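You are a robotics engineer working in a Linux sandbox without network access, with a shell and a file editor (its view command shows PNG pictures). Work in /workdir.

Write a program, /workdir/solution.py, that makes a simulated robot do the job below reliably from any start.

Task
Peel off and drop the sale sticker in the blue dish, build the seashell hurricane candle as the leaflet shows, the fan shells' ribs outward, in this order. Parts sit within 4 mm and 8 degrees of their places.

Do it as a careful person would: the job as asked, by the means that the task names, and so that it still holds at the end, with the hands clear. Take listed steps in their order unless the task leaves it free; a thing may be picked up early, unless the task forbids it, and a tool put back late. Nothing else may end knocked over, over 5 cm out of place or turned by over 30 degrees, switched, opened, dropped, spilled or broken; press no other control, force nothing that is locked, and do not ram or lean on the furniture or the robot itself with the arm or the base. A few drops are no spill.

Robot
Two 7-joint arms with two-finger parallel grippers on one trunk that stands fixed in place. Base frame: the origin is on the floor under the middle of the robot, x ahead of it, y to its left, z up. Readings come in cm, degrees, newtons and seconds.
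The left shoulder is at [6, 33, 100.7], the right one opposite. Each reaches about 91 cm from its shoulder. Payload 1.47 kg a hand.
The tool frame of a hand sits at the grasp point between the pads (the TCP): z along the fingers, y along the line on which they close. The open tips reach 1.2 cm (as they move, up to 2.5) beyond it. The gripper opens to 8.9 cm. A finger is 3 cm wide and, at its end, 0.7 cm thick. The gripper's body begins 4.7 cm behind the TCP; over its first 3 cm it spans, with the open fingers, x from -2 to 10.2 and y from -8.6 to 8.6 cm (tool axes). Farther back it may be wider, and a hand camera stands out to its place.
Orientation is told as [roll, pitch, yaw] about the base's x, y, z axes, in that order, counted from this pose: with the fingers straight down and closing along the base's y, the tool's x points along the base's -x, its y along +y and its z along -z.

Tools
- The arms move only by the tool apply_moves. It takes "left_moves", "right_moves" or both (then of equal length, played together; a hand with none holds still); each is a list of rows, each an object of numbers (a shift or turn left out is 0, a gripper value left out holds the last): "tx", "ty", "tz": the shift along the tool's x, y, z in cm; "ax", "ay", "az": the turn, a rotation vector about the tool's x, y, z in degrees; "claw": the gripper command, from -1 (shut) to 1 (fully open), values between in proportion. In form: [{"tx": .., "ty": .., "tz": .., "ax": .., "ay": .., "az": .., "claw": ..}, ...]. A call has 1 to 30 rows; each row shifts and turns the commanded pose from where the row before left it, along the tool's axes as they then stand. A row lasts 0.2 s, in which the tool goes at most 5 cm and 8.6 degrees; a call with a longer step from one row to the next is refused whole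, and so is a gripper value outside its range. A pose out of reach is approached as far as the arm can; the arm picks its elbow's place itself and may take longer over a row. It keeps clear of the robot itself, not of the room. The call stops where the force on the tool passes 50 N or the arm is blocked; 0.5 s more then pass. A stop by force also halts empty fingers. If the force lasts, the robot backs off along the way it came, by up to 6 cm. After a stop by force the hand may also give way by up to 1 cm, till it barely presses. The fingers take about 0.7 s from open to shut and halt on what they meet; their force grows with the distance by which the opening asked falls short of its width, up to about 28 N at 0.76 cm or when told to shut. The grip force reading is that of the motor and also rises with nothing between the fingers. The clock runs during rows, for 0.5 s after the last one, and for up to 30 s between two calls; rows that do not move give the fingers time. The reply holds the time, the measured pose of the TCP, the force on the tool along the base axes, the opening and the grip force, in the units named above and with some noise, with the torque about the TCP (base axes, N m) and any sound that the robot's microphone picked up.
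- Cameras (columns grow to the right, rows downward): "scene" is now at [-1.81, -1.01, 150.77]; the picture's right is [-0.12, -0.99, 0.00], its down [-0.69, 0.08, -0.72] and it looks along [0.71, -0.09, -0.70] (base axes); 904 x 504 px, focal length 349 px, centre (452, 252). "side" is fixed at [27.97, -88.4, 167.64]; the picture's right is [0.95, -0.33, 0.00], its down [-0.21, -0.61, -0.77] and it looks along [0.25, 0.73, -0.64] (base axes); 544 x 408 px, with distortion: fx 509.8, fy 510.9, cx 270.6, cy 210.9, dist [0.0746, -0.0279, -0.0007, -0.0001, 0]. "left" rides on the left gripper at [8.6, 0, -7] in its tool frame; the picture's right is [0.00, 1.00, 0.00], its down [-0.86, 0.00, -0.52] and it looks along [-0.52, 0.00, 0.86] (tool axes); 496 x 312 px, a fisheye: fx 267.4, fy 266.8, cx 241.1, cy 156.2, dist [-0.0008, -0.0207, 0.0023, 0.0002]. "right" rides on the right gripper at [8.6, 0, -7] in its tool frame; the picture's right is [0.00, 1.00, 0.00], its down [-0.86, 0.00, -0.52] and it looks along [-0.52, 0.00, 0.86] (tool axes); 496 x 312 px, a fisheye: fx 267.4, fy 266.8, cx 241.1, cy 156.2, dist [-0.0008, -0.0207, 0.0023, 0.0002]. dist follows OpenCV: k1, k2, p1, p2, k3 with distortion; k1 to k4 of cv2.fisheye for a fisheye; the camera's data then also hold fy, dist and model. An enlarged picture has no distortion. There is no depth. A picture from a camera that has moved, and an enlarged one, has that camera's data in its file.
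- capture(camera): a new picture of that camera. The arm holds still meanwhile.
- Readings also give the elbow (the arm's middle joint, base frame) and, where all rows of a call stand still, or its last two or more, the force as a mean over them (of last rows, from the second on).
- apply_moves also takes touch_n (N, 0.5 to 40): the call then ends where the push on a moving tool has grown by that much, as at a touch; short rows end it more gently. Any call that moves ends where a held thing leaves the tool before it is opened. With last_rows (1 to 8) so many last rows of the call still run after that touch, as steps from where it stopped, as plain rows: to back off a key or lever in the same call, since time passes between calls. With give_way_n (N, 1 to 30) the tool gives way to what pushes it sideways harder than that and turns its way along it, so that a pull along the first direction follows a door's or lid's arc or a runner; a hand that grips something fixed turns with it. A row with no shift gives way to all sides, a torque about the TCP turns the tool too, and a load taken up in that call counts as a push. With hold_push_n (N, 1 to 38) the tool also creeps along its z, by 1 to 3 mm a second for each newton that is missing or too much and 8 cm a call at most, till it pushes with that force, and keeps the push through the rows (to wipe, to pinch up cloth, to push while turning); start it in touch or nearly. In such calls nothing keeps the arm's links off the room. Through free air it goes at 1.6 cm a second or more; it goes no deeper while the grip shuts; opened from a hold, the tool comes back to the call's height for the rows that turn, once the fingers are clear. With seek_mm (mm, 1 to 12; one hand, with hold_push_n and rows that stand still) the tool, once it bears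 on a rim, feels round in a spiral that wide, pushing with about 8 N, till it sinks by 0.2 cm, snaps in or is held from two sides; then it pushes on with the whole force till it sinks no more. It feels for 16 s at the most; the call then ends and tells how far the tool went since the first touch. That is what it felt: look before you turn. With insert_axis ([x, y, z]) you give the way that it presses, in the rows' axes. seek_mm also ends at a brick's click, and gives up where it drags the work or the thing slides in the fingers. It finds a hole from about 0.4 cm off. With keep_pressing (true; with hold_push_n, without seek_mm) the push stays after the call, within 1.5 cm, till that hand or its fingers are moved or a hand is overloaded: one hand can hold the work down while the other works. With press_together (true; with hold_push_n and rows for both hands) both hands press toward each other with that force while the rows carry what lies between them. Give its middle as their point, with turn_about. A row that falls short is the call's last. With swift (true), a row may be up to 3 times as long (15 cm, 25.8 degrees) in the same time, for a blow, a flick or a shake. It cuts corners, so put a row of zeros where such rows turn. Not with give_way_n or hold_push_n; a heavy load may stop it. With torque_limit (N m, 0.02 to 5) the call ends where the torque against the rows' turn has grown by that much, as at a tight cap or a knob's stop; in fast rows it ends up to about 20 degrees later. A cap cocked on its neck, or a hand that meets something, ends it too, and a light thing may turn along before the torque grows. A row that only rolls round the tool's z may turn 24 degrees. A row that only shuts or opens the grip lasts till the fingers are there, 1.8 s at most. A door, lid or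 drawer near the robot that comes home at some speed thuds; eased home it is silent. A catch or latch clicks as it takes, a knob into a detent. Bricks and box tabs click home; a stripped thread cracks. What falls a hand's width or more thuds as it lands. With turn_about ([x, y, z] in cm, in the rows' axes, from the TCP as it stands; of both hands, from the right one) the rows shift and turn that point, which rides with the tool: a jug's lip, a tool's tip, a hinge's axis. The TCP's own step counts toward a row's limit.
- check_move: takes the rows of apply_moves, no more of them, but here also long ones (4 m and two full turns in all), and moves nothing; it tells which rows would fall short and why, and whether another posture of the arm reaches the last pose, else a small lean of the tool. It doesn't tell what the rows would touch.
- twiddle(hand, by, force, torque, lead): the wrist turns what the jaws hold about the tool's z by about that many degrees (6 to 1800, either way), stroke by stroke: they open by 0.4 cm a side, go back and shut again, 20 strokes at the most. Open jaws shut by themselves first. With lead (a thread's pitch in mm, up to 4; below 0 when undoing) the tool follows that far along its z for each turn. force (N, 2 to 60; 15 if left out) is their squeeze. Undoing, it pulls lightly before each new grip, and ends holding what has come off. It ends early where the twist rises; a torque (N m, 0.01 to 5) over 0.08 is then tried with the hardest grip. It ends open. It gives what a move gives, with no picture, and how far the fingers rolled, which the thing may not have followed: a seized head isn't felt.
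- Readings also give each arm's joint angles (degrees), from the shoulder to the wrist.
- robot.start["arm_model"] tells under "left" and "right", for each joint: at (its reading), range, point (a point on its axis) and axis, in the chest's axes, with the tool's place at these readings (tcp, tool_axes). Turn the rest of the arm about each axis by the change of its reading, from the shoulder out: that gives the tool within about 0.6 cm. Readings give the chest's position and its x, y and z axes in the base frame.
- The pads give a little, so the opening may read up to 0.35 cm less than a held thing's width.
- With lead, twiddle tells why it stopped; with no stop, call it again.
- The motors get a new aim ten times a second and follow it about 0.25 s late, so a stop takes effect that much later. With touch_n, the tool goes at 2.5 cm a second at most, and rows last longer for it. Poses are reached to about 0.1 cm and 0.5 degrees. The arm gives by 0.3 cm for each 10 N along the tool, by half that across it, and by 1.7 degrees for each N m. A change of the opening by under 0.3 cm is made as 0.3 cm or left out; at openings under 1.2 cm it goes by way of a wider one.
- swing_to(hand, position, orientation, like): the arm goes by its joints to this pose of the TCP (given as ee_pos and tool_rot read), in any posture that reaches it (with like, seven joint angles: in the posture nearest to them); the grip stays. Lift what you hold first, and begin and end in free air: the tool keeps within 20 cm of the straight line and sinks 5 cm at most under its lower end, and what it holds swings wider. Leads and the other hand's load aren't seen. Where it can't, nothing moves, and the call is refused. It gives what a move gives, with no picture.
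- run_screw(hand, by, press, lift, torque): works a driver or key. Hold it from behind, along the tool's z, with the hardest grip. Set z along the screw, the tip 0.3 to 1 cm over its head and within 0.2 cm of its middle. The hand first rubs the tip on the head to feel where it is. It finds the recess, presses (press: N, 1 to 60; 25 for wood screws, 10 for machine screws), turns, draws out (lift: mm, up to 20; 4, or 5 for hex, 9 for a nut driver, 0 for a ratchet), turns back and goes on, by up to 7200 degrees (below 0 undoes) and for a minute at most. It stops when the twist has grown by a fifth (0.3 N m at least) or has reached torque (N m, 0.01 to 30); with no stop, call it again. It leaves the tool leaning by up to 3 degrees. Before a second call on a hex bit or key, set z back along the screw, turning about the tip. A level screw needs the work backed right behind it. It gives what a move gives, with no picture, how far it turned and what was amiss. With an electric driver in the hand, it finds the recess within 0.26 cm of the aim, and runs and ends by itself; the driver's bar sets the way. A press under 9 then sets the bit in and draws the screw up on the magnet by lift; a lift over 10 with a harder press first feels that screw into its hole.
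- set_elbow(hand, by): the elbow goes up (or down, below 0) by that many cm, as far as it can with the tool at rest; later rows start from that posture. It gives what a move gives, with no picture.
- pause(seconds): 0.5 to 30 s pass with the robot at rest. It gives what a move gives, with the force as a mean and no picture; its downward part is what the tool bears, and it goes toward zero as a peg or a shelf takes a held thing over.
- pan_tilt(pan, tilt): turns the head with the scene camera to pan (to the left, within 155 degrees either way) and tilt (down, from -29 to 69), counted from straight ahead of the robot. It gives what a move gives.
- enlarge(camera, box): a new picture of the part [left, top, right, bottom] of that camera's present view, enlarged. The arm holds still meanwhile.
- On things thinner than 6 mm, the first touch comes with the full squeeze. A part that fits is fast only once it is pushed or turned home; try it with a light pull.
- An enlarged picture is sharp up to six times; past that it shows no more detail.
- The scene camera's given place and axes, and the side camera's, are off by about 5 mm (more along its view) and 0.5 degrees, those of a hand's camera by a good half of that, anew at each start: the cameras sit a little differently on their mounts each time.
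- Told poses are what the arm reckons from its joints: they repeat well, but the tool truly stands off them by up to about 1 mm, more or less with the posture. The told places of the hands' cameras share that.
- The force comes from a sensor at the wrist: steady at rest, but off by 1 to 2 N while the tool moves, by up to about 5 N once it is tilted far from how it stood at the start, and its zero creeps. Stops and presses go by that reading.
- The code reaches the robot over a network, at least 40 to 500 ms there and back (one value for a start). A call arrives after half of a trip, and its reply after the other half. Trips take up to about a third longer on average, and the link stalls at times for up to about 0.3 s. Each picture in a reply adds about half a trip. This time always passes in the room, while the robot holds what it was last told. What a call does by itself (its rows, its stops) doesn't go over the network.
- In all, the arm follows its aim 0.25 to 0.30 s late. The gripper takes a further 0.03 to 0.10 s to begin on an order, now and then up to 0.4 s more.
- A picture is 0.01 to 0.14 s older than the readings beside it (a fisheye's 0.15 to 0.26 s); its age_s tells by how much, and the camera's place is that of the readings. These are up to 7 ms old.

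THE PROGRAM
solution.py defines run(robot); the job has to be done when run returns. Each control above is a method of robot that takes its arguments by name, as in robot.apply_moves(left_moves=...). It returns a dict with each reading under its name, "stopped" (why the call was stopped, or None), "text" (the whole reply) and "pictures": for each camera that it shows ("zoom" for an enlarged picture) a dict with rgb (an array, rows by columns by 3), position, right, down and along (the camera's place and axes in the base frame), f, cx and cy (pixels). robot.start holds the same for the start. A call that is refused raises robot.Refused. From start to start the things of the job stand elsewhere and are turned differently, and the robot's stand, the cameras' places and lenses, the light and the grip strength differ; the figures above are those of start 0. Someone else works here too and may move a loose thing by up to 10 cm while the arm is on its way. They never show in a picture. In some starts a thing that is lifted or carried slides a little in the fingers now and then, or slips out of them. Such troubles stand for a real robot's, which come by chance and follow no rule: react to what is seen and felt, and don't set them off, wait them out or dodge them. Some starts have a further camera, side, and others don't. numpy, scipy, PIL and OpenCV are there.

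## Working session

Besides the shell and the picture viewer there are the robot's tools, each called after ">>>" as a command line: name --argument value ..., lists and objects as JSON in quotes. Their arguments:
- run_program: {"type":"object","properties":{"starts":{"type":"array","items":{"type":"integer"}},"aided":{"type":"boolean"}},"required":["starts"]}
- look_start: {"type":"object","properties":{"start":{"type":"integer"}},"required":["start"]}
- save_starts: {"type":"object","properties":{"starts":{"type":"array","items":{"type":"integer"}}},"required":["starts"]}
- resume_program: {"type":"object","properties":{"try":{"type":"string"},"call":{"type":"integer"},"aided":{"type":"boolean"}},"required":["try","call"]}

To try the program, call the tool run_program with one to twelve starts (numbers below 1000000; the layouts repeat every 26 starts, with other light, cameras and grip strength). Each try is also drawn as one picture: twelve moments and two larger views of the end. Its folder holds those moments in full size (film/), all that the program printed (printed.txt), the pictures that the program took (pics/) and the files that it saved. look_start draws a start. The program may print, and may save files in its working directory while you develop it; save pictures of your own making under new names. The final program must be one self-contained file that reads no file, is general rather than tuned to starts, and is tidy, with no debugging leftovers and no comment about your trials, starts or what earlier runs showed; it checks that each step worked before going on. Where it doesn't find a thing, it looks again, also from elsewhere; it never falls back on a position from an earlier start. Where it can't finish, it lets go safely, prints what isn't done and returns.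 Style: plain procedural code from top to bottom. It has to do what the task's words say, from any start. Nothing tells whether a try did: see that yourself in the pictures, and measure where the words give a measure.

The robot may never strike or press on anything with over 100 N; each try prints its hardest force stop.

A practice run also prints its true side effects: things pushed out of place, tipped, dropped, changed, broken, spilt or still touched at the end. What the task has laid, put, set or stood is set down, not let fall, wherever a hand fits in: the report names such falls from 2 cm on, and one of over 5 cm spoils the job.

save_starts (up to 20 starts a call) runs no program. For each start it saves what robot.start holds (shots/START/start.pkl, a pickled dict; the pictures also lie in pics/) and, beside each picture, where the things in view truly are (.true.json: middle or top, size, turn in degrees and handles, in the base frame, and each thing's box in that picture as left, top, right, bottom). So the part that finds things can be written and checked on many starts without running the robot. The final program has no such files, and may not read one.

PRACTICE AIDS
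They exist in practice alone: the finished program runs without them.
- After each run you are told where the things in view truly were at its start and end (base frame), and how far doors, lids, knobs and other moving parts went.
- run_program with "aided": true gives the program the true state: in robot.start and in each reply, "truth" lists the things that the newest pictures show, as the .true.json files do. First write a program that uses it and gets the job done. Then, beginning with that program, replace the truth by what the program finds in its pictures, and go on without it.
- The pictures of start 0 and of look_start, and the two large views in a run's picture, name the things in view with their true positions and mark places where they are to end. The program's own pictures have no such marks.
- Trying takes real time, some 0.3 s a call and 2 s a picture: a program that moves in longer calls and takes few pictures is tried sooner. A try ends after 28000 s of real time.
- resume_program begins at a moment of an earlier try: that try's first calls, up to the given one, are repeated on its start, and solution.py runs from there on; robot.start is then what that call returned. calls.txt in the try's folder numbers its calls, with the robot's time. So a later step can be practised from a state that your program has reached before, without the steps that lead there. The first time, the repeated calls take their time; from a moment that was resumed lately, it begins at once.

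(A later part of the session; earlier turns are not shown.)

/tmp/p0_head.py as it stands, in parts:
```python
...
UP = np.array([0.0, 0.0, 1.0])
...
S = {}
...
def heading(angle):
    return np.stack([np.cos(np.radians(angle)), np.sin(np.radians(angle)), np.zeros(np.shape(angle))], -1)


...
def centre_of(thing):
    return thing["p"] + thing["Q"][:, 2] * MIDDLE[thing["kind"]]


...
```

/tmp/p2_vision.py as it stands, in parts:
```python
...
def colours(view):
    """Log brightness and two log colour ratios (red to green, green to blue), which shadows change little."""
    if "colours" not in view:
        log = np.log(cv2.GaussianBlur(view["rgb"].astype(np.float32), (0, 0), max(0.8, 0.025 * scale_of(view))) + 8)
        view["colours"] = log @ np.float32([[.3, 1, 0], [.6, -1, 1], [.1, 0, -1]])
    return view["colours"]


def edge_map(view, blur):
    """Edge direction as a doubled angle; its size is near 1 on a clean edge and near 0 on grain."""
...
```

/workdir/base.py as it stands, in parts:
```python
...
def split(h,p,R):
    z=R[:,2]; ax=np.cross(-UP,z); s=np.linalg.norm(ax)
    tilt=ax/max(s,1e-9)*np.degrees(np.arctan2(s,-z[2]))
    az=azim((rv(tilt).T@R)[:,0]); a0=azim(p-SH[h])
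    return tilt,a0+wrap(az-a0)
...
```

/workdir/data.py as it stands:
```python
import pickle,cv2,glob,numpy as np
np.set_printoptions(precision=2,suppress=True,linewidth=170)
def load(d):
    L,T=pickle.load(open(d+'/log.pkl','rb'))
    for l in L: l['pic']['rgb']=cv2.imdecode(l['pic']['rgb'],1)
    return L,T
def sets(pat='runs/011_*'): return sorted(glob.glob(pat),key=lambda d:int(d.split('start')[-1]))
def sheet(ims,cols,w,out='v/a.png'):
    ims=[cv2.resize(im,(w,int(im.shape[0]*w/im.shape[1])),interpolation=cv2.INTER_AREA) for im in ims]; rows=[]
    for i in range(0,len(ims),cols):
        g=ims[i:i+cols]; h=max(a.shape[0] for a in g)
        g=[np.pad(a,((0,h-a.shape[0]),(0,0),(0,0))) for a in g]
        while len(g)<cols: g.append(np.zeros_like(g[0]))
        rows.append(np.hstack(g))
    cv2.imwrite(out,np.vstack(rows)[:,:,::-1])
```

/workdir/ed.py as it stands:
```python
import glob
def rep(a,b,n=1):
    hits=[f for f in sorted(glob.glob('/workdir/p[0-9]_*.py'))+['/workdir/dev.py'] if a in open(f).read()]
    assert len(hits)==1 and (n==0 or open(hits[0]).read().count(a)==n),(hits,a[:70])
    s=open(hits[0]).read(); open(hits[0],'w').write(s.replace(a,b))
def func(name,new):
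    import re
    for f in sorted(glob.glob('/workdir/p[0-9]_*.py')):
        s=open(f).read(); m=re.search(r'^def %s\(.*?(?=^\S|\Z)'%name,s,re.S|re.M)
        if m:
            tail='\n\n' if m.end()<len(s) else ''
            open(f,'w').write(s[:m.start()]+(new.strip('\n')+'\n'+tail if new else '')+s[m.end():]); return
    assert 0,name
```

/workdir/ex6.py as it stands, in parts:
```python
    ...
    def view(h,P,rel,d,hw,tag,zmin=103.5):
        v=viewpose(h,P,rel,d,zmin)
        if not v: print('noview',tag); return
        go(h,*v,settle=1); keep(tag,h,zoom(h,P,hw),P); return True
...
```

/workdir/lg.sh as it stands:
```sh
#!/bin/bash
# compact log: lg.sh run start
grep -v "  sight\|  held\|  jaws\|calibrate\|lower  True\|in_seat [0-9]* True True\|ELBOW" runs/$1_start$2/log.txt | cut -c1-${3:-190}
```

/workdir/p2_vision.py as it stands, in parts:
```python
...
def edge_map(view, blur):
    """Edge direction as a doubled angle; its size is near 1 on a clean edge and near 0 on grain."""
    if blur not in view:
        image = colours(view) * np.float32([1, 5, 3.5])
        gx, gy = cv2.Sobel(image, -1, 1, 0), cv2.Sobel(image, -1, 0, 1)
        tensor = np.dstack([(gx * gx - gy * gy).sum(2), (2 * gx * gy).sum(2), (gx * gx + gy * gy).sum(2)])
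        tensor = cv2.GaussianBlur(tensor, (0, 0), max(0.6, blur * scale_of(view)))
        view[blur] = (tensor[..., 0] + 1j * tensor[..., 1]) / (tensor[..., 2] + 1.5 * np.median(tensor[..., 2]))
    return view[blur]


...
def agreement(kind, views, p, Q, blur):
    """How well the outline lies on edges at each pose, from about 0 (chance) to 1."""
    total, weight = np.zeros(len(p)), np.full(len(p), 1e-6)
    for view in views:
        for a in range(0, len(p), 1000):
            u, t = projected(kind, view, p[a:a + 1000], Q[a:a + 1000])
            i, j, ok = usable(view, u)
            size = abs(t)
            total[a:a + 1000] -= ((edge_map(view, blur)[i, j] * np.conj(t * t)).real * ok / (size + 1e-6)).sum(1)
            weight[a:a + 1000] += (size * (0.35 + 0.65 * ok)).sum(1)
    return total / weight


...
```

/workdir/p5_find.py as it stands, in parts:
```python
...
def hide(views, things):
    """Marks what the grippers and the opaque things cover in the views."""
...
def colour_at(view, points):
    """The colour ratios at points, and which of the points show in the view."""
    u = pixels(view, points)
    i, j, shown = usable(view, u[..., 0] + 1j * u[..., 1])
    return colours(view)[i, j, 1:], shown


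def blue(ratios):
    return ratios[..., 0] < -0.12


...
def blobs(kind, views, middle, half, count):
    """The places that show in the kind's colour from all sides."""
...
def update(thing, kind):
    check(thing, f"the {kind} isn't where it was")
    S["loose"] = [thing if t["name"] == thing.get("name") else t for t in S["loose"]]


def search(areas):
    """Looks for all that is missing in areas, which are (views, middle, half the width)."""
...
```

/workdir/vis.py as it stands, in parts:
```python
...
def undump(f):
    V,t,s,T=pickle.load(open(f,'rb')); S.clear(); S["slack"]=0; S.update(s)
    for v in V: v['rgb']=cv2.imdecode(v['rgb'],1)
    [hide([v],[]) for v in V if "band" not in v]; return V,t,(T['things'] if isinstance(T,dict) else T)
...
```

```bash
cd /workdir && cat > t34.py <<'EOF'
import sys,tracemalloc,resource
from vis import *
run=sys.argv[1]
fs=sorted(glob.glob('runs/%s/d*_area.pkl'%run))[:2]
areas=[]
for f in fs:
    V,t,T=undump(f); areas.append((V,)+tuple(t))
def inspect(t):
    print('inspect',t['kind'],centre_of(t),t['score']); return None
def wrapf(n):
    f=globals()[n]
    def g(*a,**k):
        tracemalloc.reset_peak(); t0=time.process_time(); r=f(*a,**k)
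        print(n,a[0],'%.1fs'%(time.process_time()-t0),'peak %d MB'%(tracemalloc.get_traced_memory()[1]/1e6),'now %d'%(tracemalloc.get_traced_memory()[0]/1e6),'rss %d'%(resource.getrusage(0).ru_maxrss/1e3),flush=True)
        return r
    globals()[n]=g
for n in('blobs','standing_ones','fallen_ones'): wrapf(n)
tracemalloc.start()
search(areas)
print([(t['kind'],centre_of(t).round(1)) for t in S['loose']])
EOF
python t34.py 025_start112; ls -la runs/025_start112 runs/025_start113 | head -40; cat runs/025_start113/log.txt | head -20; dmesg 2>/dev/null | tail
```

```text
runs/025_start112:
total 7576
drwxr-xr-x  4 agent agent    4096 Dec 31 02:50 .
drwxr-xr-x 94 agent agent    4096 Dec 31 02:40 ..
-rw-r--r--  1 agent agent     730 Jan  1  1970 calls.txt
-rw-r--r--  1 agent agent   44675 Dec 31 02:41 d001_bed.jpg
-rw-r--r--  1 agent agent  602870 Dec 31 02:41 d001_bed.pkl
-rw-r--r--  1 agent agent 2560727 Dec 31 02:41 d002_area.pkl
-rw-r--r--  1 agent agent 2621694 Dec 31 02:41 d003_area.pkl
drwxr-xr-x  2 agent agent    4096 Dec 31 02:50 film
-rw-r--r--  1 agent agent 1800216 Jan  1  1970 film.png
-rw-r--r--  1 agent agent     251 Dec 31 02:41 log.txt
drwxr-xr-x  2 agent agent    4096 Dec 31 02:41 pics
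-rw-r--r--  1 agent agent       0 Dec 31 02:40 printed.txt
-rw-r--r--  1 agent agent   88664 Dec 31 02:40 solution.py

runs/025_start113:
total 125460
drwxr-xr-x  4 agent agent    4096 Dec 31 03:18 .
drwxr-xr-x 94 agent agent    4096 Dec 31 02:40 ..
-rw-r--r--  1 agent agent   11217 Jan  1  1970 calls.txt
-rw-r--r--  1 agent agent   41502 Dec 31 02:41 d001_bed.jpg
-rw-r--r--  1 agent agent  546122 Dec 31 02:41 d001_bed.pkl
-rw-r--r--  1 agent agent 2475190 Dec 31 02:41 d002_area.pkl
-rw-r--r--  1 agent agent 2438196 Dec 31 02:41 d003_area.pkl
-rw-r--r--  1 agent agent   67797 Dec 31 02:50 d004_inspect.jpg
-rw-r--r--  1 agent agent  222885 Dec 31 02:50 d005_survey.jpg
-rw-r--r--  1 agent agent  219540 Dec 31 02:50 d006_survey.jpg
-rw-r--r--  1 agent agent   81537 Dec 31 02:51 d007_sight.jpg
-rw-r--r--  1 agent agent 1541356 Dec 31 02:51 d007_sight.pkl
-rw-r--r--  1 agent agent   83209 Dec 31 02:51 d008_sight.jpg
-rw-r--r--  1 agent agent 1526056 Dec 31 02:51 d008_sight.pkl
-rw-r--r--  1 agent agent  139372 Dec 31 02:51 d009_held.jpg
-rw-r--r--  1 agent agent 2186756 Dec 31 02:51 d009_held.pkl
-rw-r--r--  1 agent agent   91028 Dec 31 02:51 d010_peel.jpg
-rw-r--r--  1 agent agent   56202 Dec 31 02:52 d011_dish.jpg
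-rw-r--r--  1 agent agent   82201 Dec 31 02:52 d012_held.jpg
-rw-r--r--  1 agent agent 1579433 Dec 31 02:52 d012_held.pkl
-rw-r--r--  1 agent agent  121510 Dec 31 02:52 d013_held.jpg
-rw-r--r--  1 agent agent 2114623 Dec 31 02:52 d013_held.pkl
   9    ELBOW left [-5.07, 19.8, 125.01] [-5.09, 19.8, 124.87] 0.9 s None
  36   calibrate right 1.00 [-0.27  0.   -0.24 -0.03 -0.07  0.12]
  36   bed True 0.93 moved [0.25 0.05]  #1
  54    ELBOW right [-12.29, -34.0, 124.2] [-11.2, -30.0, 124.81] 1.2 s None
  59   calibrate left 0.96 [-0.13  0.03  0.36  0.06 -0.16 -0.29]
  68    ELBOW left [28.41, 38.5, 119.51] [14.99, 33.31, 129.11] 1.7 s None
  93   inspect 0.58 [65.2  2.9 93.3] -> 0.84 0.71  az -177 #4
  93  search di 0.99 [47 15 93] ca 0.89 [48  6 96] ch 0.73 [ 57 -37 100] gl 0.73 [ 46 -32  96] fa 0.71 [61  7 95] fa 0.70 [61  2 95] fa 0.70 [61 18 95] fa 0.69 [61 13 95] sp 0.58 [48 23 94] sp 0.51 [64 24 94] sp 0.43 [65  8 95] sp 0.84 [65  3 93] []
  93 PICK call 50 right glass  [ 45.5 -31.6  96.2] tilt 0 -> [ 52.96 -15.44  96.4 ] side 210 (0, 5.4, 0, 1.3, 24) cost 7.8
 109   sight glass 0.72 0.72 moved 0.05  #7
 115   sight glass 0.49 0.50 moved 0.09  #8
 118   jaws right 0 -> 5.52  F [0.2, 0.1, 1.3]
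 133   held 0.52 before  after  #9
 140   jaws left 0 -> 0.4  F [1.2, 5.2, 3.9]
 149 PEEL in the hand left 0.02 0.2 #10
 158   jaws left 4 -> 4.0  F [-0.6, 0.3, 0.8]
 160 STICKER in the dish 0.226 [ 47.19  15.96 107.82] [-0.1, 0.0, 179.9] [] #11
 169   held 0.57 before  after  #12
 174   held 0.56 before  after  #13
 180   lower  True high 0.09 z98.42 F[-0.5  0.6  0.5]Traceback (most recent call last):
  File "/workdir/t34.py", line 19, in <module>
    search(areas)
    ~~~~~~^^^^^^^
  File "<string>", line 415, in search
  File "<string>", line 358, in inspect
  File "<string>", line 81, in both_sides
  File "<string>", line 72, in look_from
  File "<string>", line 137, in travel
  File "<string>", line 110, in go
  File "<string>", line 97, in move
  File "<string>", line 70, in send
KeyError: 'robot'
```

```bash
cd /workdir && sed -i 's/^from vis import \*/exec(open("vis.py").read())/' t34.py && python t34.py 025_start112; python t34.py 025_start113
```

```text
blobs dish 0.1s peak 36 MB now 11 rss 148
blobs dish 0.1s peak 52 MB now 22 rss 165
blobs candle 0.0s peak 50 MB now 22 rss 165
blobs candle 0.1s peak 55 MB now 22 rss 168
standing_ones candle 0.4s peak 79 MB now 54 rss 192
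standing_ones candle 0.1s peak 62 MB now 54 rss 192
standing_ones candle 0.1s peak 62 MB now 54 rss 192
standing_ones chimney 2.9s peak 137 MB now 108 rss 263
standing_ones chimney 2.9s peak 169 MB now 138 rss 298
standing_ones glass 1.0s peak 177 MB now 145 rss 307
standing_ones glass 1.1s peak 185 MB now 153 rss 321
blobs fan 0.0s peak 181 MB now 153 rss 321
blobs fan 0.1s peak 186 MB now 153 rss 326
standing_ones fan 0.1s peak 168 MB now 153 rss 326
standing_ones fan 0.1s peak 168 MB now 153 rss 326
standing_ones fan 0.1s peak 168 MB now 153 rss 326
standing_ones fan 0.1s peak 168 MB now 153 rss 326
standing_ones fan 0.1s peak 168 MB now 153 rss 326
standing_ones spiral 1.4s peak 192 MB now 161 rss 327
standing_ones spiral 1.5s peak 200 MB now 168 rss 330
fallen_ones spiral 9.5s peak 249 MB now 168 rss 382
fallen_ones spiral 8.1s peak 239 MB now 168 rss 382
inspect spiral [63.02  5.95 91.94] 0.644539001993347
inspect spiral [63.63 25.11 92.22] 0.48394992882165766
inspect spiral [63.71 22.11 92.13] 0.41576461181057167
inspect spiral [64.08 29.64 91.85] 0.3953979110546114
[('dish', array([42.3, 15.3, 93.2])), ('candle', array([41.8,  3. , 96. ])), ('chimney', array([ 54.2, -47.4,  99.8])), ('glass', array([ 48.9, -25.8,  96.2])), ('fan', array([56.3,  1.7, 94.8])), ('fan', array([56.2, 12.9, 94.8])), ('fan', array([56.2,  7.3, 94.8])), ('fan', array([56.3, 18.5, 94.8])), ('spiral', array([44.4,  8.2, 95. ])), ('spiral', array([51.1, 21.7, 95. ]))]
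blobs dish 0.1s peak 36 MB now 11 rss 148
blobs dish 0.1s peak 52 MB now 22 rss 165
blobs candle 0.0s peak 50 MB now 22 rss 165
blobs candle 0.1s peak 55 MB now 22 rss 168
standing_ones candle 0.4s peak 79 MB now 54 rss 201
standing_ones candle 0.1s peak 62 MB now 54 rss 201
standing_ones candle 0.1s peak 62 MB now 54 rss 201
standing_ones chimney 2.8s peak 137 MB now 108 rss 261
standing_ones chimney 3.0s peak 169 MB now 138 rss 292
standing_ones glass 1.0s peak 177 MB now 145 rss 311
standing_ones glass 1.1s peak 185 MB now 153 rss 315
blobs fan 0.0s peak 181 MB now 153 rss 315
blobs fan 0.1s peak 186 MB now 153 rss 315
standing_ones fan 0.1s peak 168 MB now 153 rss 315
standing_ones fan 0.1s peak 168 MB now 153 rss 315
standing_ones fan 0.1s peak 168 MB now 153 rss 315
standing_ones fan 0.1s peak 168 MB now 153 rss 315
standing_ones fan 0.1s peak 168 MB now 153 rss 315
standing_ones spiral 1.4s peak 192 MB now 161 rss 318
standing_ones spiral 1.5s peak 200 MB now 168 rss 327
fallen_ones spiral 7.9s peak 241 MB now 168 rss 369
fallen_ones spiral 7.5s peak 235 MB now 168 rss 371
inspect spiral [65.2  2.9 93.3] 0.5835979607366214
inspect spiral [68.55 23.46 92.31] 0.43380092316897767
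inspect spiral [46.77 32.67 92.15] 0.3857594933087836
inspect spiral [ 54.25 -42.78  92.23] 0.36606018267997903
[('dish', array([47.4, 15.1, 93.2])), ('candle', array([47.6,  6.2, 96. ])), ('chimney', array([ 57.3, -36.6, 100.2])), ('glass', array([ 45.5, -31.6,  96.2])), ('fan', array([61.3,  7.2, 94.8])), ('fan', array([61.3,  1.6, 94.8])), ('fan', array([61.3, 18.5, 94.8])), ('fan', array([61.3, 12.9, 94.8])), ('spiral', array([48. , 23.1, 93.8])), ('spiral', array([64. , 24. , 93.8])), ('spiral', array([64.8,  8.3, 95. ]))]
```

```bash
cd /workdir && cat > e8.py <<'EOF'
from ed import *
rep('''    """Edge direction as a doubled angle; its size is near 1 on a clean edge and near 0 on grain."""''','''    """Edge direction as a vector at twice its angle; its size is near 127 on a clean edge and near 0 on grain."""''')
rep('''        view[blur] = (tensor[..., 0] + 1j * tensor[..., 1]) / (tensor[..., 2] + 1.5 * np.median(tensor[..., 2]))''',
'''        view[blur] = np.rint(127 * tensor[..., :2] / (tensor[..., 2:] + 1.5 * np.median(tensor[..., 2]) + 1e-12)).astype(np.int8)''')
rep('''            size = abs(t)
            total[a:a + 1000] -= ((edge_map(view, blur)[i, j] * np.conj(t * t)).real * ok / (size + 1e-6)).sum(1)''',
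'''            size, edge, doubled = abs(t), edge_map(view, blur)[i, j], t * t
            total[a:a + 1000] -= ((edge[..., 0] * doubled.real + edge[..., 1] * doubled.imag) * ok / (127 * size + 1e-4)).sum(1)''')
EOF
python e8.py; grep -n "edge_map" p*.py; python t34.py 025_start112 | tail -9; ./lg.sh 025 104 | head -30; ls runs/025_start104/pics | head -60; sed -n 60,130p runs/025_start104/calls.txt | tr '\n' ';'
```

```text
p2_vision.py:32:def edge_map(view, blur):
p2_vision.py:71:            size, edge, doubled = abs(t), edge_map(view, blur)[i, j], t * t
standing_ones spiral 1.5s peak 95 MB now 58 rss 215
standing_ones spiral 1.6s peak 98 MB now 60 rss 221
fallen_ones spiral 9.9s peak 142 MB now 60 rss 264
fallen_ones spiral 9.3s peak 132 MB now 60 rss 264
inspect spiral [62.98  5.96 92.  ] 0.6450043873835744
inspect spiral [63.49 25.14 92.37] 0.47867467455447765
inspect spiral [63.7  22.11 92.13] 0.4147277933660931
inspect spiral [64.07 29.64 91.85] 0.39924378992449205
[('dish', array([42.3, 15.3, 93.2])), ('candle', array([41.8,  3. , 96. ])), ('chimney', array([ 54.2, -47.4,  99.8])), ('glass', array([ 48.9, -25.8,  96.2])), ('fan', array([56.3,  1.7, 94.8])), ('fan', array([56.2, 12.9, 94.8])), ('fan', array([56.2,  7.3, 94.8])), ('fan', array([56.3, 18.5, 94.8])), ('spiral', array([44.4,  8.2, 95. ])), ('spiral', array([51.2, 21.7, 95. ]))]
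  36   bed True 0.92 moved [0.62 0.65]  #1
  73  search di 0.83 [46 28 92] ca 0.85 [47  8 96] ch 0.65 [ 61 -41 100] gl 0.76 [ 44 -23  96] fa 0.65 [61 12 95] fa 0.64 [61  7 95] fa 0.62 [61 24 95] fa 0.61 [61 18 95] sp 0.50 [52 14 95] 
  73 PICK call 39 right glass  [ 44.5 -23.3  96.2] tilt 0 -> [ 50.92  -9.02 100.4 ] side 180 (0, 5.4, 0, 1.3, 12) cost 4.9
 140 PEEL in the hand left 0.01 0.21 #9
 173 TROUBLE RuntimeError: the hand didn't get over the blue dish ['step', 'step', 'drop_sticker', 'check']
 238 TROUBLE RuntimeError: the hand didn't get over the blue dish ['step', 'step', 'drop_sticker', 'check']
 295 TROUBLE RuntimeError: the hand didn't get over the blue dish ['step', 'step', 'drop_sticker', 'check']
 336 TROUBLE RuntimeError: the hand didn't get over the blue dish ['step', 'step', 'drop_sticker', 'check']
 382 STICKER in the dish 0.190 [ 45.47  28.35 107.85] [0.0, -0.1, -165.0] [] #12
 382 PICK call 216 left fan  [61.3 12.3 94.8] tilt 0 -> 1 side 270 (0, 3.1, 0, 1.0, 0) cost 0.4
 440 PICK call 256 left fan  [61.3  6.7 94.8] tilt 0 -> 0 side 270 (0, 3.1, 0, 1.0, 0) cost 0.7
 494 PICK call 293 left fan  [61.3 23.5 94.8] tilt 0 -> 2 side 90 (0, 3.1, 0, 1.0, 0) cost 1.2
 547 PICK call 331 left fan  [61.3 18.  94.8] tilt 0 -> 3 side 90 (0, 3.1, 0, 1.0, 0) cost 1.3
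 600 PICK call 369 left spiral  [51.8 14.  95. ] tilt 0 -> 4 side 75 (0, 2.75, 0, 0.8, 0) cost 0.3
 659 PICK call 407 left spiral  [50.7 19.4 95. ] tilt 0 -> 6 side 75 (0, 2.75, 0, 0.8, 0) cost 0.4
 722 PICK call 444 left spiral  [68.3 13.8 93.8] tilt 0 -> 5 side 75 (0, 2.75, 0, 0.8, 0) cost 0.4
 777 PICK call 481 left spiral  [54.6 29.1 93.8] tilt 0 -> 7 side 30 (0, 2.75, 0, 0.8, 0) cost 1.4
 835 PICK call 518 right glass  [ 61.3 -19.4  96.2] tilt 0 -> 8 side 75 (0, 5.4, 0, 0.7, 0) cost 3.9
 866    STOP row 4 (right hand): the held thing left the tool; the comma [([60.14, -17.75, 107.4], [-0.3, 0.0, -0.2])]
 868 TROUBLE RuntimeError: the right hand stopped on its way: stopped in row 4 (right hand): the held thing left the tool; the commanded pose is now the measured one ['step', 'step', 'transf
 900   bed True 0.62 moved [0.22 0.07]  #55
 915   in_seat 8 False None 0.22 off [0.09 0.06 0.16] tilt 2 seat  #56
 915   in_seat 2 True False 0.68 off [-0.26 -0.04  0.18] tilt 1 seat  #59
 960  search di 0.62 [45 28 92] ca 0.86 [46 14 96] ch 0.63 [ 61 -41 100] gl 0.72 [ 62 -20  96] [0, 1, 3, 4, 5, 6, 7]
 960 PICK call 573 left fan  [49.  -6.2 96.2] tilt 1 -> 2 side 90 (0, 3.1, 0, 1.0, 0) cost 5.3
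 989   bed True 0.46 moved [-0.26 -0.19]  #71
1018 PICK call 610 right glass  [ 61.9 -19.5  96.2] tilt 0 -> 8 side 300 (0, 5.4, 0, 0.7, 0) cost 4.1
1076 PICK call 645 right candle  [45.7 14.  96. ] tilt 0 -> 9 side 165 (0, 5.6, 0, 0.5, 0) cost 2.4
1134 PICK call 680 right chimney  [ 60.6 -40.8  99.9] tilt 9 -> 10 side 45 (-6.25, 10.6, 0, 1.4, 0) cost -0.8
1200 END in the dish [] troubles 5 cpu 114
000_left.json
000_left.png
000_right.json
000_right.png
000_scene.json
000_scene.png
000_side.json
000_side.png
001_left.json
001_left.png
002_right.json
002_right.png
010_scene.json
010_scene.png
012_zoom.json
012_zoom.png
014_zoom.json
014_zoom.png
017_zoom.json
017_zoom.png
019_zoom.json
019_zoom.png
024_zoom.json
024_zoom.png
025_zoom.json
025_zoom.png
030_zoom.json
030_zoom.png
035_zoom.json
035_zoom.png
042_zoom.json
042_zoom.png
043_zoom.json
043_zoom.png
048_zoom.json
048_zoom.png
056_zoom.json
056_zoom.png
057_zoom.json
057_zoom.png
062_zoom.json
062_zoom.png
063_zoom.json
063_zoom.png
072_zoom.json
072_zoom.png
073_zoom.json
073_zoom.png
074_zoom.json
074_zoom.png
083_zoom.json
083_zoom.png
084_zoom.json
084_zoom.png
089_zoom.json
089_zoom.png
090_zoom.json
090_zoom.png
094_zoom.json
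094_zoom.png
60 121.1 s enlarge;61 122.5 s apply_moves;62 124.4 s apply_moves;63 125.5 s apply_moves;64 137.7 s apply_moves;65 138.8 s apply_moves;66 140.4 s pause;67 141.0 s enlarge;68 141.7 s enlarge;69 145.4 s apply_moves;70 147.1 s set_elbow;71 148.6 s pause;72 149.0 s enlarge;73 149.8 s enlarge;74 152.3 s apply_moves;75 153.8 s pause;76 154.3 s enlarge;77 155.1 s enlarge;78 159.9 s apply_moves;79 161.4 s pause;80 162.0 s enlarge;81 162.6 s enlarge;82 167.1 s apply_moves;83 168.5 s pause;84 169.0 s enlarge;85 169.7 s enlarge;86 171.8 s apply_moves;87 173.4 s pause;88 173.8 s enlarge;89 174.3 s enlarge;90 176.5 s apply_moves;91 180.7 s apply_moves;92 184.0 s apply_moves;93 185.5 s pause;94 185.9 s enlarge;95 186.5 s enlarge;96 189.8 s apply_moves;97 191.1 s pause;98 191.5 s enlarge;99 192.1 s enlarge;100 194.1 s apply_moves;101 195.5 s pause;102 197.6 s apply_moves;103 198.9 s apply_moves;104 200.4 s apply_moves;105 204.7 s apply_moves;106 206.3 s pause;107 206.6 s enlarge;108 207.2 s enlarge;109 211.7 s apply_moves;110 213.1 s pause;111 213.5 s enlarge;112 214.1 s enlarge;113 218.2 s apply_moves;114 219.6 s pause;115 220.0 s enlarge;116 221.6 s enlarge;117 225.7 s apply_moves;118 227.1 s pause;119 227.4 s enlarge;120 228.0 s enlarge;121 232.2 s apply_moves;122 233.9 s pause;123 234.3 s enlarge;124 234.9 s enlarge;125 236.9 s apply_moves;126 238.2 s pause;127 238.6 s enlarge;128 239.3 s enlarge;129 241.4 s apply_moves;130 243.4 s apply_moves;
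```

```bash
cd /workdir && python - <<'EOF'
import cv2,numpy as np,glob
fs=['072','073','076','077','080','081','084','085','088','089']
import os
L=sorted(glob.glob('runs/025_start104/pics/*_zoom.png'))
print([os.path.basename(f)[:3] for f in L][:60])
sel=[f for f in L if 72<=int(os.path.basename(f)[:3])<=112][:12]
ims=[cv2.resize(cv2.imread(f),None,fx=.6,fy=.6) for f in sel]
ims=[cv2.putText(cv2.resize(i,(int(i.shape[1]*290/i.shape[0]),290)),os.path.basename(f)[:3],(5,20),0,.7,(0,0,255),2) for i,f in zip(ims,sel)]
rows=[np.hstack(ims[k:k+4]) for k in range(0,len(ims),4)]
W=max(r.shape[1] for r in rows)
cv2.imwrite('v/a.png',np.vstack([np.pad(r,((0,0),(0,W-r.shape[1]),(0,0))) for r in rows]))
EOF
```

```text
['012', '014', '017', '019', '024', '025', '030', '035', '042', '043', '048', '056', '057', '062', '063', '072', '073', '074', '083', '084', '089', '090', '094', '095', '098', '100', '103', '104', '108', '109', '115', '116', '119', '120', '130', '131', '134', '135', '139', '140', '143', '144', '148', '149', '152', '153', '159', '160', '163', '164', '168', '169', '173', '174', '178', '179', '182', '183', '187', '188']
```

View /workdir/v/a.png

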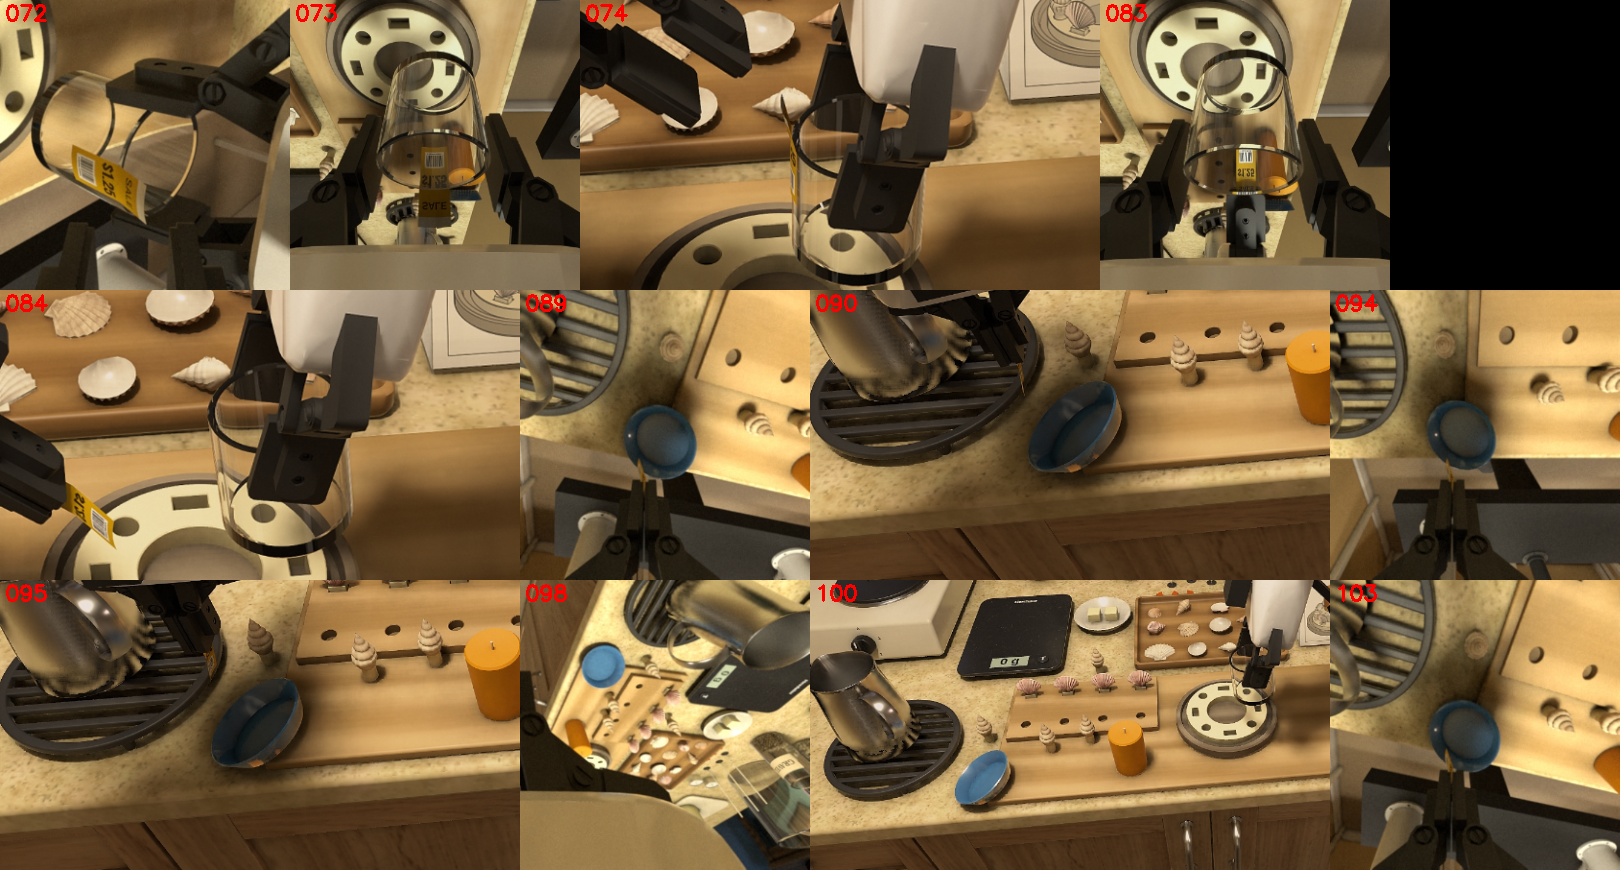

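```bash
cd /workdir && cat > t35.py <<'EOF'
exec(open("vis.py").read())
import json,os
V,t,T=undump(sorted(glob.glob('runs/025_start104/d*_sight.pkl'))[0])
print([ (t['kind'],t['p']) for t in S['loose'] if t['kind']=='dish'])
def view(n,cam,aim):
    f='runs/025_start104/pics/%03d_zoom'%n
    j=json.load(open(f+'.json')); 
    v=dict(j); v.update({k:np.array(v[k]) for k in('position','right','down','along')}); v['rgb']=cv2.imread(f+'.png')[:,:,::-1].copy()
    v.update(camera=cam,aim=aim,solids=[]); return hide([v],[])[0]
print(open('runs/025_start104/pics/089_zoom.json').read())
aim=np.array([46,28,92.])
ims=[]
for a,b in((89,90),(94,95),(103,104),(108,109),(115,116)):
    vs=[view(a,'left',aim),view(b,'scene',aim)]
    print(a,[(d['p'],d['score']) for d in blobs('dish',vs,aim,13,1)],[[(d['p'],round(d['score'],2)) for d in blobs('dish',[v],aim,13,1)] for v in vs])
    for v in vs:
        r=colours(v)[...,1:]; im=v['rgb'].copy(); m=blue(r); 
        im2=np.dstack([np.clip(128+r[...,0]*300,0,255)]*3).astype('uint8'); im2[m]=(0,0,255)
        m2=(r[...,1]<0.1)&~m; im2[m2]=(0,255,0)
        ims.append(cv2.resize(im2,(int(im.shape[1]*250/im.shape[0]),250)))
rows=[np.hstack(ims[k:k+4]) for k in range(0,len(ims),4)]
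W=max(r.shape[1] for r in rows)
cv2.imwrite('v/a.png',np.vstack([np.pad(r,((0,0),(0,W-r.shape[1]),(0,0))) for r in rows])[:,:,::-1])
EOF
python t35.py; grep -A12 -i "blue dish" start0/pics/000_scene.true.json 2>/dev/null | head -30; ls start0/pics shots | head -60
```

```text
[('dish', array([46.  , 27.82, 91.23]))]
{"position": [54.01, 31.38, 111.81], "right": [0.2604, -0.9655, 0.0012], "down": [-0.8258, -0.2221, 0.5184], "along": [-0.5002, -0.136, -0.8552], "f": 320.5, "cx": 216.4, "cy": 289.7, "age_s": 0.21}
89 [(array([45.45, 26.2 , 92.2 ]), np.float64(0.3972602739726027))] [[(array([43.96, 25.24, 91.93]), np.float64(0.54))], [(array([46.8 , 28.27, 91.  ]), np.float64(0.38))]]
94 [] [[], [(array([46.93, 28.53, 91.  ]), np.float64(0.35))]]
103 [(array([45.76, 25.68, 92.2 ]), np.float64(0.3698630136986301))] [[(array([44.62, 24.96, 92.13]), np.float64(0.49))], [(array([46.58, 28.89, 91.  ]), np.float64(0.35))]]
108 [] [[], [(array([46.95, 28.8 , 91.  ]), np.float64(0.35))]]
115 [] [[], []]
shots:
0
1
10
11
12
13
14
15
16
17
18
19
2
20
21
22
23
24
25
3
4
5
6
7
8
9

start0/pics:
000_left.json
000_left.png
000_right.json
000_right.png
000_scene.json
000_scene.png
000_side.json
000_side.png
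```

View /workdir/v/a.png

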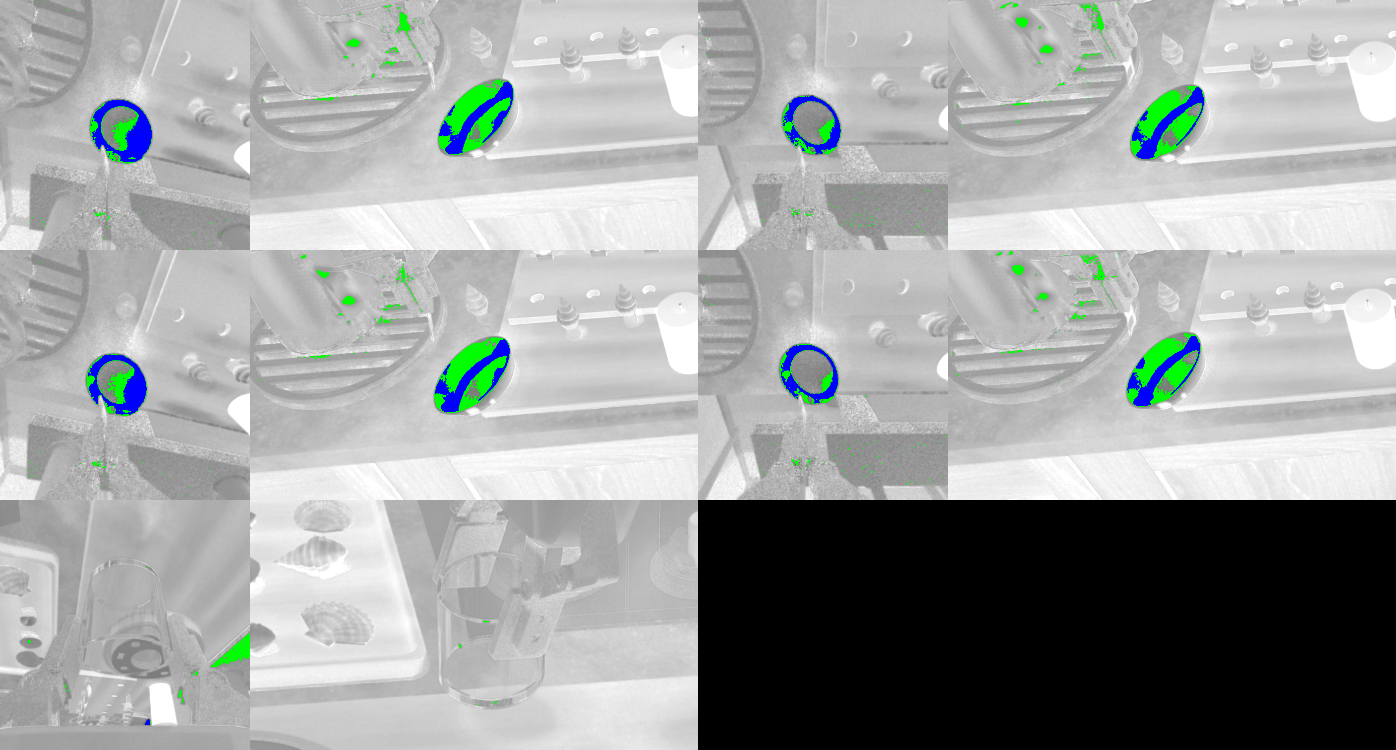

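```bash
cd /workdir && cat > t36.py <<'EOF'
exec(open("vis.py").read())
import json,os,re
def view(f,cam,aim):
    j=json.load(open(f[:-4]+'.json'))
    v=dict(j); v.update({k:np.array(v[k]) for k in('position','right','down','along')}); v['rgb']=cv2.imread(f)[:,:,::-1].copy()
    v.update(camera=cam,aim=aim,solids=[]); return v
out=[]
for d in sorted(glob.glob('runs/02[1245]_start*')):
    try: log=open(d+'/log.txt').read()
    except: continue
    m=re.search(r'^ *(\d+) STICKER',log,re.M)
    fs=sorted(glob.glob(d+'/d*_sight.pkl'))
    if not m or not fs or not os.path.isdir(d+'/pics'): continue
    V,t,T=undump(fs[0]); dish=[t for t in S['loose'] if t['kind']=='dish'][0]
    calls=[l.split() for l in open(d+'/calls.txt') if 'enlarge' in l]
    Z=sorted(glob.glob(d+'/pics/*_zoom.png'),key=lambda f:int(os.path.basename(f).split('_')[0]))
    k=sum(float(c[1])<=int(m[1])+.6 for c in calls)
    if k>len(Z): print(d,'few'); continue
    vs=[view(f,'scene' if cv2.imread(f).shape[1]>800 else 'left',dish['p']) for f in Z[k-4:k]]
    out.append((d,vs,dish,{k:x for k,x in S.items()}))
pickle.dump(out,open('/tmp/dish.pkl','wb')); print(len(out))
ims=[]
for d,vs,dish,s in out:
    S.clear(); S.update(s); hide(vs,[])
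    line=d[5:]
    for v in vs[:2]:
        r=colours(v)[...,1:]; med=np.median(r.reshape(-1,2),0)
        fl=colour_at(v,dish['p']+.3*UP+np.vstack([heading(np.arange(0,360,20))*k for k in(.5,1,1.5)]))[0]
        wl=colour_at(v,dish['p']+1.6*UP+np.vstack([heading(np.arange(0,360,20))*k for k in(3.2,3.6)]))[0]
        line+=' | %s med %s floor %s wall %s'%(v['camera'][0],med,np.median(fl,0),np.median(wl,0))
        del v['colours']
    print(line,[round(float(b['score']),2) for b in blobs('dish',vs[:2],dish['p'],13,1)])
EOF
python t36.py
```

```text
37
021_start12 | s med [0.18 0.35] floor [0.33 0.52] wall [0.33 0.52] | l med [0.18 0.41] floor [-0.16 -0.04] wall [-0.35 -0.12] [0.95]
021_start13 | l med [0.22 0.43] floor [-0.15 -0.04] wall [-0.22 -0.05] | s med [0.2  0.46] floor [-0.23 -0.06] wall [-0.18 -0.02] [0.79]
021_start16 | l med [0.19 0.4 ] floor [-0.14 -0.02] wall [-0.29 -0.1 ] | s med [0.2  0.48] floor [-0.26 -0.09] wall [-0.22 -0.08] [0.85]
021_start17 | l med [0.22 0.44] floor [-0.09  0.03] wall [-0.33 -0.08] | s med [0.2  0.46] floor [-0.24 -0.07] wall [-0.21 -0.05] [0.63]
021_start22 | l med [0.16 0.38] floor [-0.19 -0.06] wall [-0.37 -0.13] | s med [0.17 0.44] floor [-0.29 -0.1 ] wall [-0.23 -0.08] [0.88]
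021_start8 | l med [0.25 0.44] floor [-0.1 -0. ] wall [-0.25 -0.08] | s med [0.23 0.47] floor [-0.21 -0.07] wall [-0.17 -0.05] [0.66]
022_start27 | s med [0.2  0.42] floor [0.33 0.55] wall [0.33 0.55] | l med [0.23 0.43] floor [-0.13 -0.02] wall [-0.28 -0.07] [0.62]
022_start28 | l med [0.18 0.41] floor [-0.1   0.03] wall [-0.33 -0.08] | s med [0.26 0.5 ] floor [-0.15 -0.01] wall [-0.11 -0.02] [0.58]
022_start30 | l med [0.36 0.53] floor [0.04 0.09] wall [-0.07  0.03] | s med [0.23 0.48] floor [-0.17 -0.01] wall [-0.15 -0.04] [0.49]
022_start31 | l med [0.18 0.38] floor [-0.17 -0.06] wall [-0.37 -0.14] | s med [0.23 0.47] floor [-0.19 -0.03] wall [-0.14 -0.04] [0.81]
022_start32 | s med [0.2 0.4] floor [0.13 0.16] wall [0.13 0.16] | l med [0.18 0.4 ] floor [-0.16 -0.04] wall [-0.3  -0.07] [0.84]
022_start33 | s med [0.2  0.43] floor [0.33 0.59] wall [0.33 0.59] | l med [0.19 0.43] floor [-0.07  0.06] wall [-0.25 -0.08] [0.41]
022_start36 | l med [0.18 0.36] floor [0.09 0.18] wall [0.07 0.14] | s med [0.19 0.39] floor [0.38 0.73] wall [0.38 0.73] []
022_start40 | l med [0.25 0.4 ] floor [-0.12 -0.04] wall [-0.25 -0.08] | s med [0.17 0.43] floor [-0.31 -0.14] wall [-0.24 -0.13] [0.68]
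022_start45 | l med [0.19 0.42] floor [-0.11  0.02] wall [-0.26 -0.07] | s med [0.23 0.48] floor [-0.17 -0.02] wall [-0.09 -0.01] [0.67]
022_start49 | l med [0.17 0.37] floor [0.13 0.28] wall [0.24 0.49] | s med [0.1  0.38] floor [0.26 0.31] wall [0.26 0.31] []
022_start50 | l med [0.18 0.4 ] floor [-0.16 -0.04] wall [-0.35 -0.13] | s med [0.18 0.43] floor [-0.22 -0.07] wall [-0.2  -0.08] [0.82]
022_start51 | l med [0.17 0.42] floor [-0.16 -0.01] wall [-0.34 -0.12] | s med [0.21 0.52] floor [-0.28 -0.07] wall [-0.26 -0.07] [0.86]
024_start53 | l med [0.24 0.41] floor [-0.09 -0.01] wall [-0.32 -0.12] | s med [0.24 0.47] floor [-0.2  -0.07] wall [-0.14 -0.06] [0.62]
024_start54 | l med [0.2  0.42] floor [-0.09  0.  ] wall [-0.29 -0.13] | s med [0.24 0.52] floor [-0.16  0.  ] wall [-0.15 -0.04] [0.7]
024_start56 | l med [0.18 0.38] floor [0.17 0.38] wall [0.18 0.32] | s med [0.15 0.4 ] floor [0.29 0.61] wall [0.29 0.61] []
024_start58 | l med [0.17 0.4 ] floor [-0.12  0.01] wall [-0.36 -0.12] | s med [0.12 0.44] floor [-0.31 -0.1 ] wall [-0.24 -0.09] [0.77]
024_start59 | s med [0.16 0.41] floor [0.27 0.55] wall [0.27 0.55] | l med [0.21 0.44] floor [-0.08  0.01] wall [-0.34 -0.13] [0.59]
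024_start66 | l med [0.21 0.42] floor [-0.08  0.05] wall [-0.27 -0.05] | s med [0.23 0.49] floor [-0.17 -0.01] wall [-0.1   0.01] [0.55]
024_start72 | l med [0.22 0.44] floor [-0.05  0.06] wall [-0.31 -0.08] | s med [0.19 0.46] floor [-0.22 -0.09] wall [-0.18 -0.09] [0.58]
024_start73 | l med [0.21 0.42] floor [-0.08  0.  ] wall [-0.33 -0.15] | s med [0.19 0.48] floor [-0.28 -0.1 ] wall [-0.22 -0.1 ] [0.68]
025_start104 | l med [0.18 0.42] floor [0.02 0.14] wall [-0.16  0.01] | s med [0.25 0.48] floor [-0.04  0.07] wall [0.03 0.07] [0.36]
025_start107 | l med [0.21 0.41] floor [-0.12 -0.01] wall [-0.3  -0.11] | s med [0.22 0.45] floor [-0.25 -0.11] wall [-0.22 -0.11] [0.75]
025_start109 | s med [0.17 0.41] floor [0.28 0.56] wall [0.28 0.56] | l med [0.19 0.44] floor [-0.15 -0.02] wall [-0.3  -0.11] [0.7]
025_start113 | s med [0.21 0.38] floor [0.08 0.11] wall [0.08 0.11] | l med [0.19 0.42] floor [-0.11  0.  ] wall [-0.36 -0.14] [0.57]
025_start115 | s med [0.2  0.42] floor [0.11 0.19] wall [0.11 0.19] | l med [0.21 0.45] floor [-0.08  0.03] wall [-0.28 -0.09] [0.38]
025_start116 | s med [0.17 0.4 ] floor [0.3  0.55] wall [0.3  0.55] | l med [0.15 0.39] floor [-0.21 -0.07] wall [-0.36 -0.17] [0.97]
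025_start117 | l med [0.22 0.42] floor [-0.12 -0.01] wall [-0.29 -0.07] | s med [0.17 0.43] floor [-0.27 -0.11] wall [-0.21 -0.08] [0.74]
025_start120 | l med [0.23 0.45] floor [-0.06  0.06] wall [-0.29 -0.08] | s med [0.24 0.48] floor [-0.22 -0.09] wall [-0.19 -0.08] [0.64]
025_start123 | l med [0.2  0.42] floor [-0.09  0.03] wall [-0.32 -0.1 ] | s med [0.09 0.41] floor [-0.35 -0.12] wall [-0.34 -0.14] [0.68]
025_start126 | l med [0.21 0.39] floor [0.41 0.65] wall [0.29 0.58] | s med [0.19 0.41] floor [0.3  0.59] wall [0.3  0.59] []
025_start129 | s med [0.18 0.4 ] floor [0.34 0.58] wall [0.34 0.58] | l med [0.16 0.4 ] floor [-0.14 -0.02] wall [-0.38 -0.16] [0.95]
```

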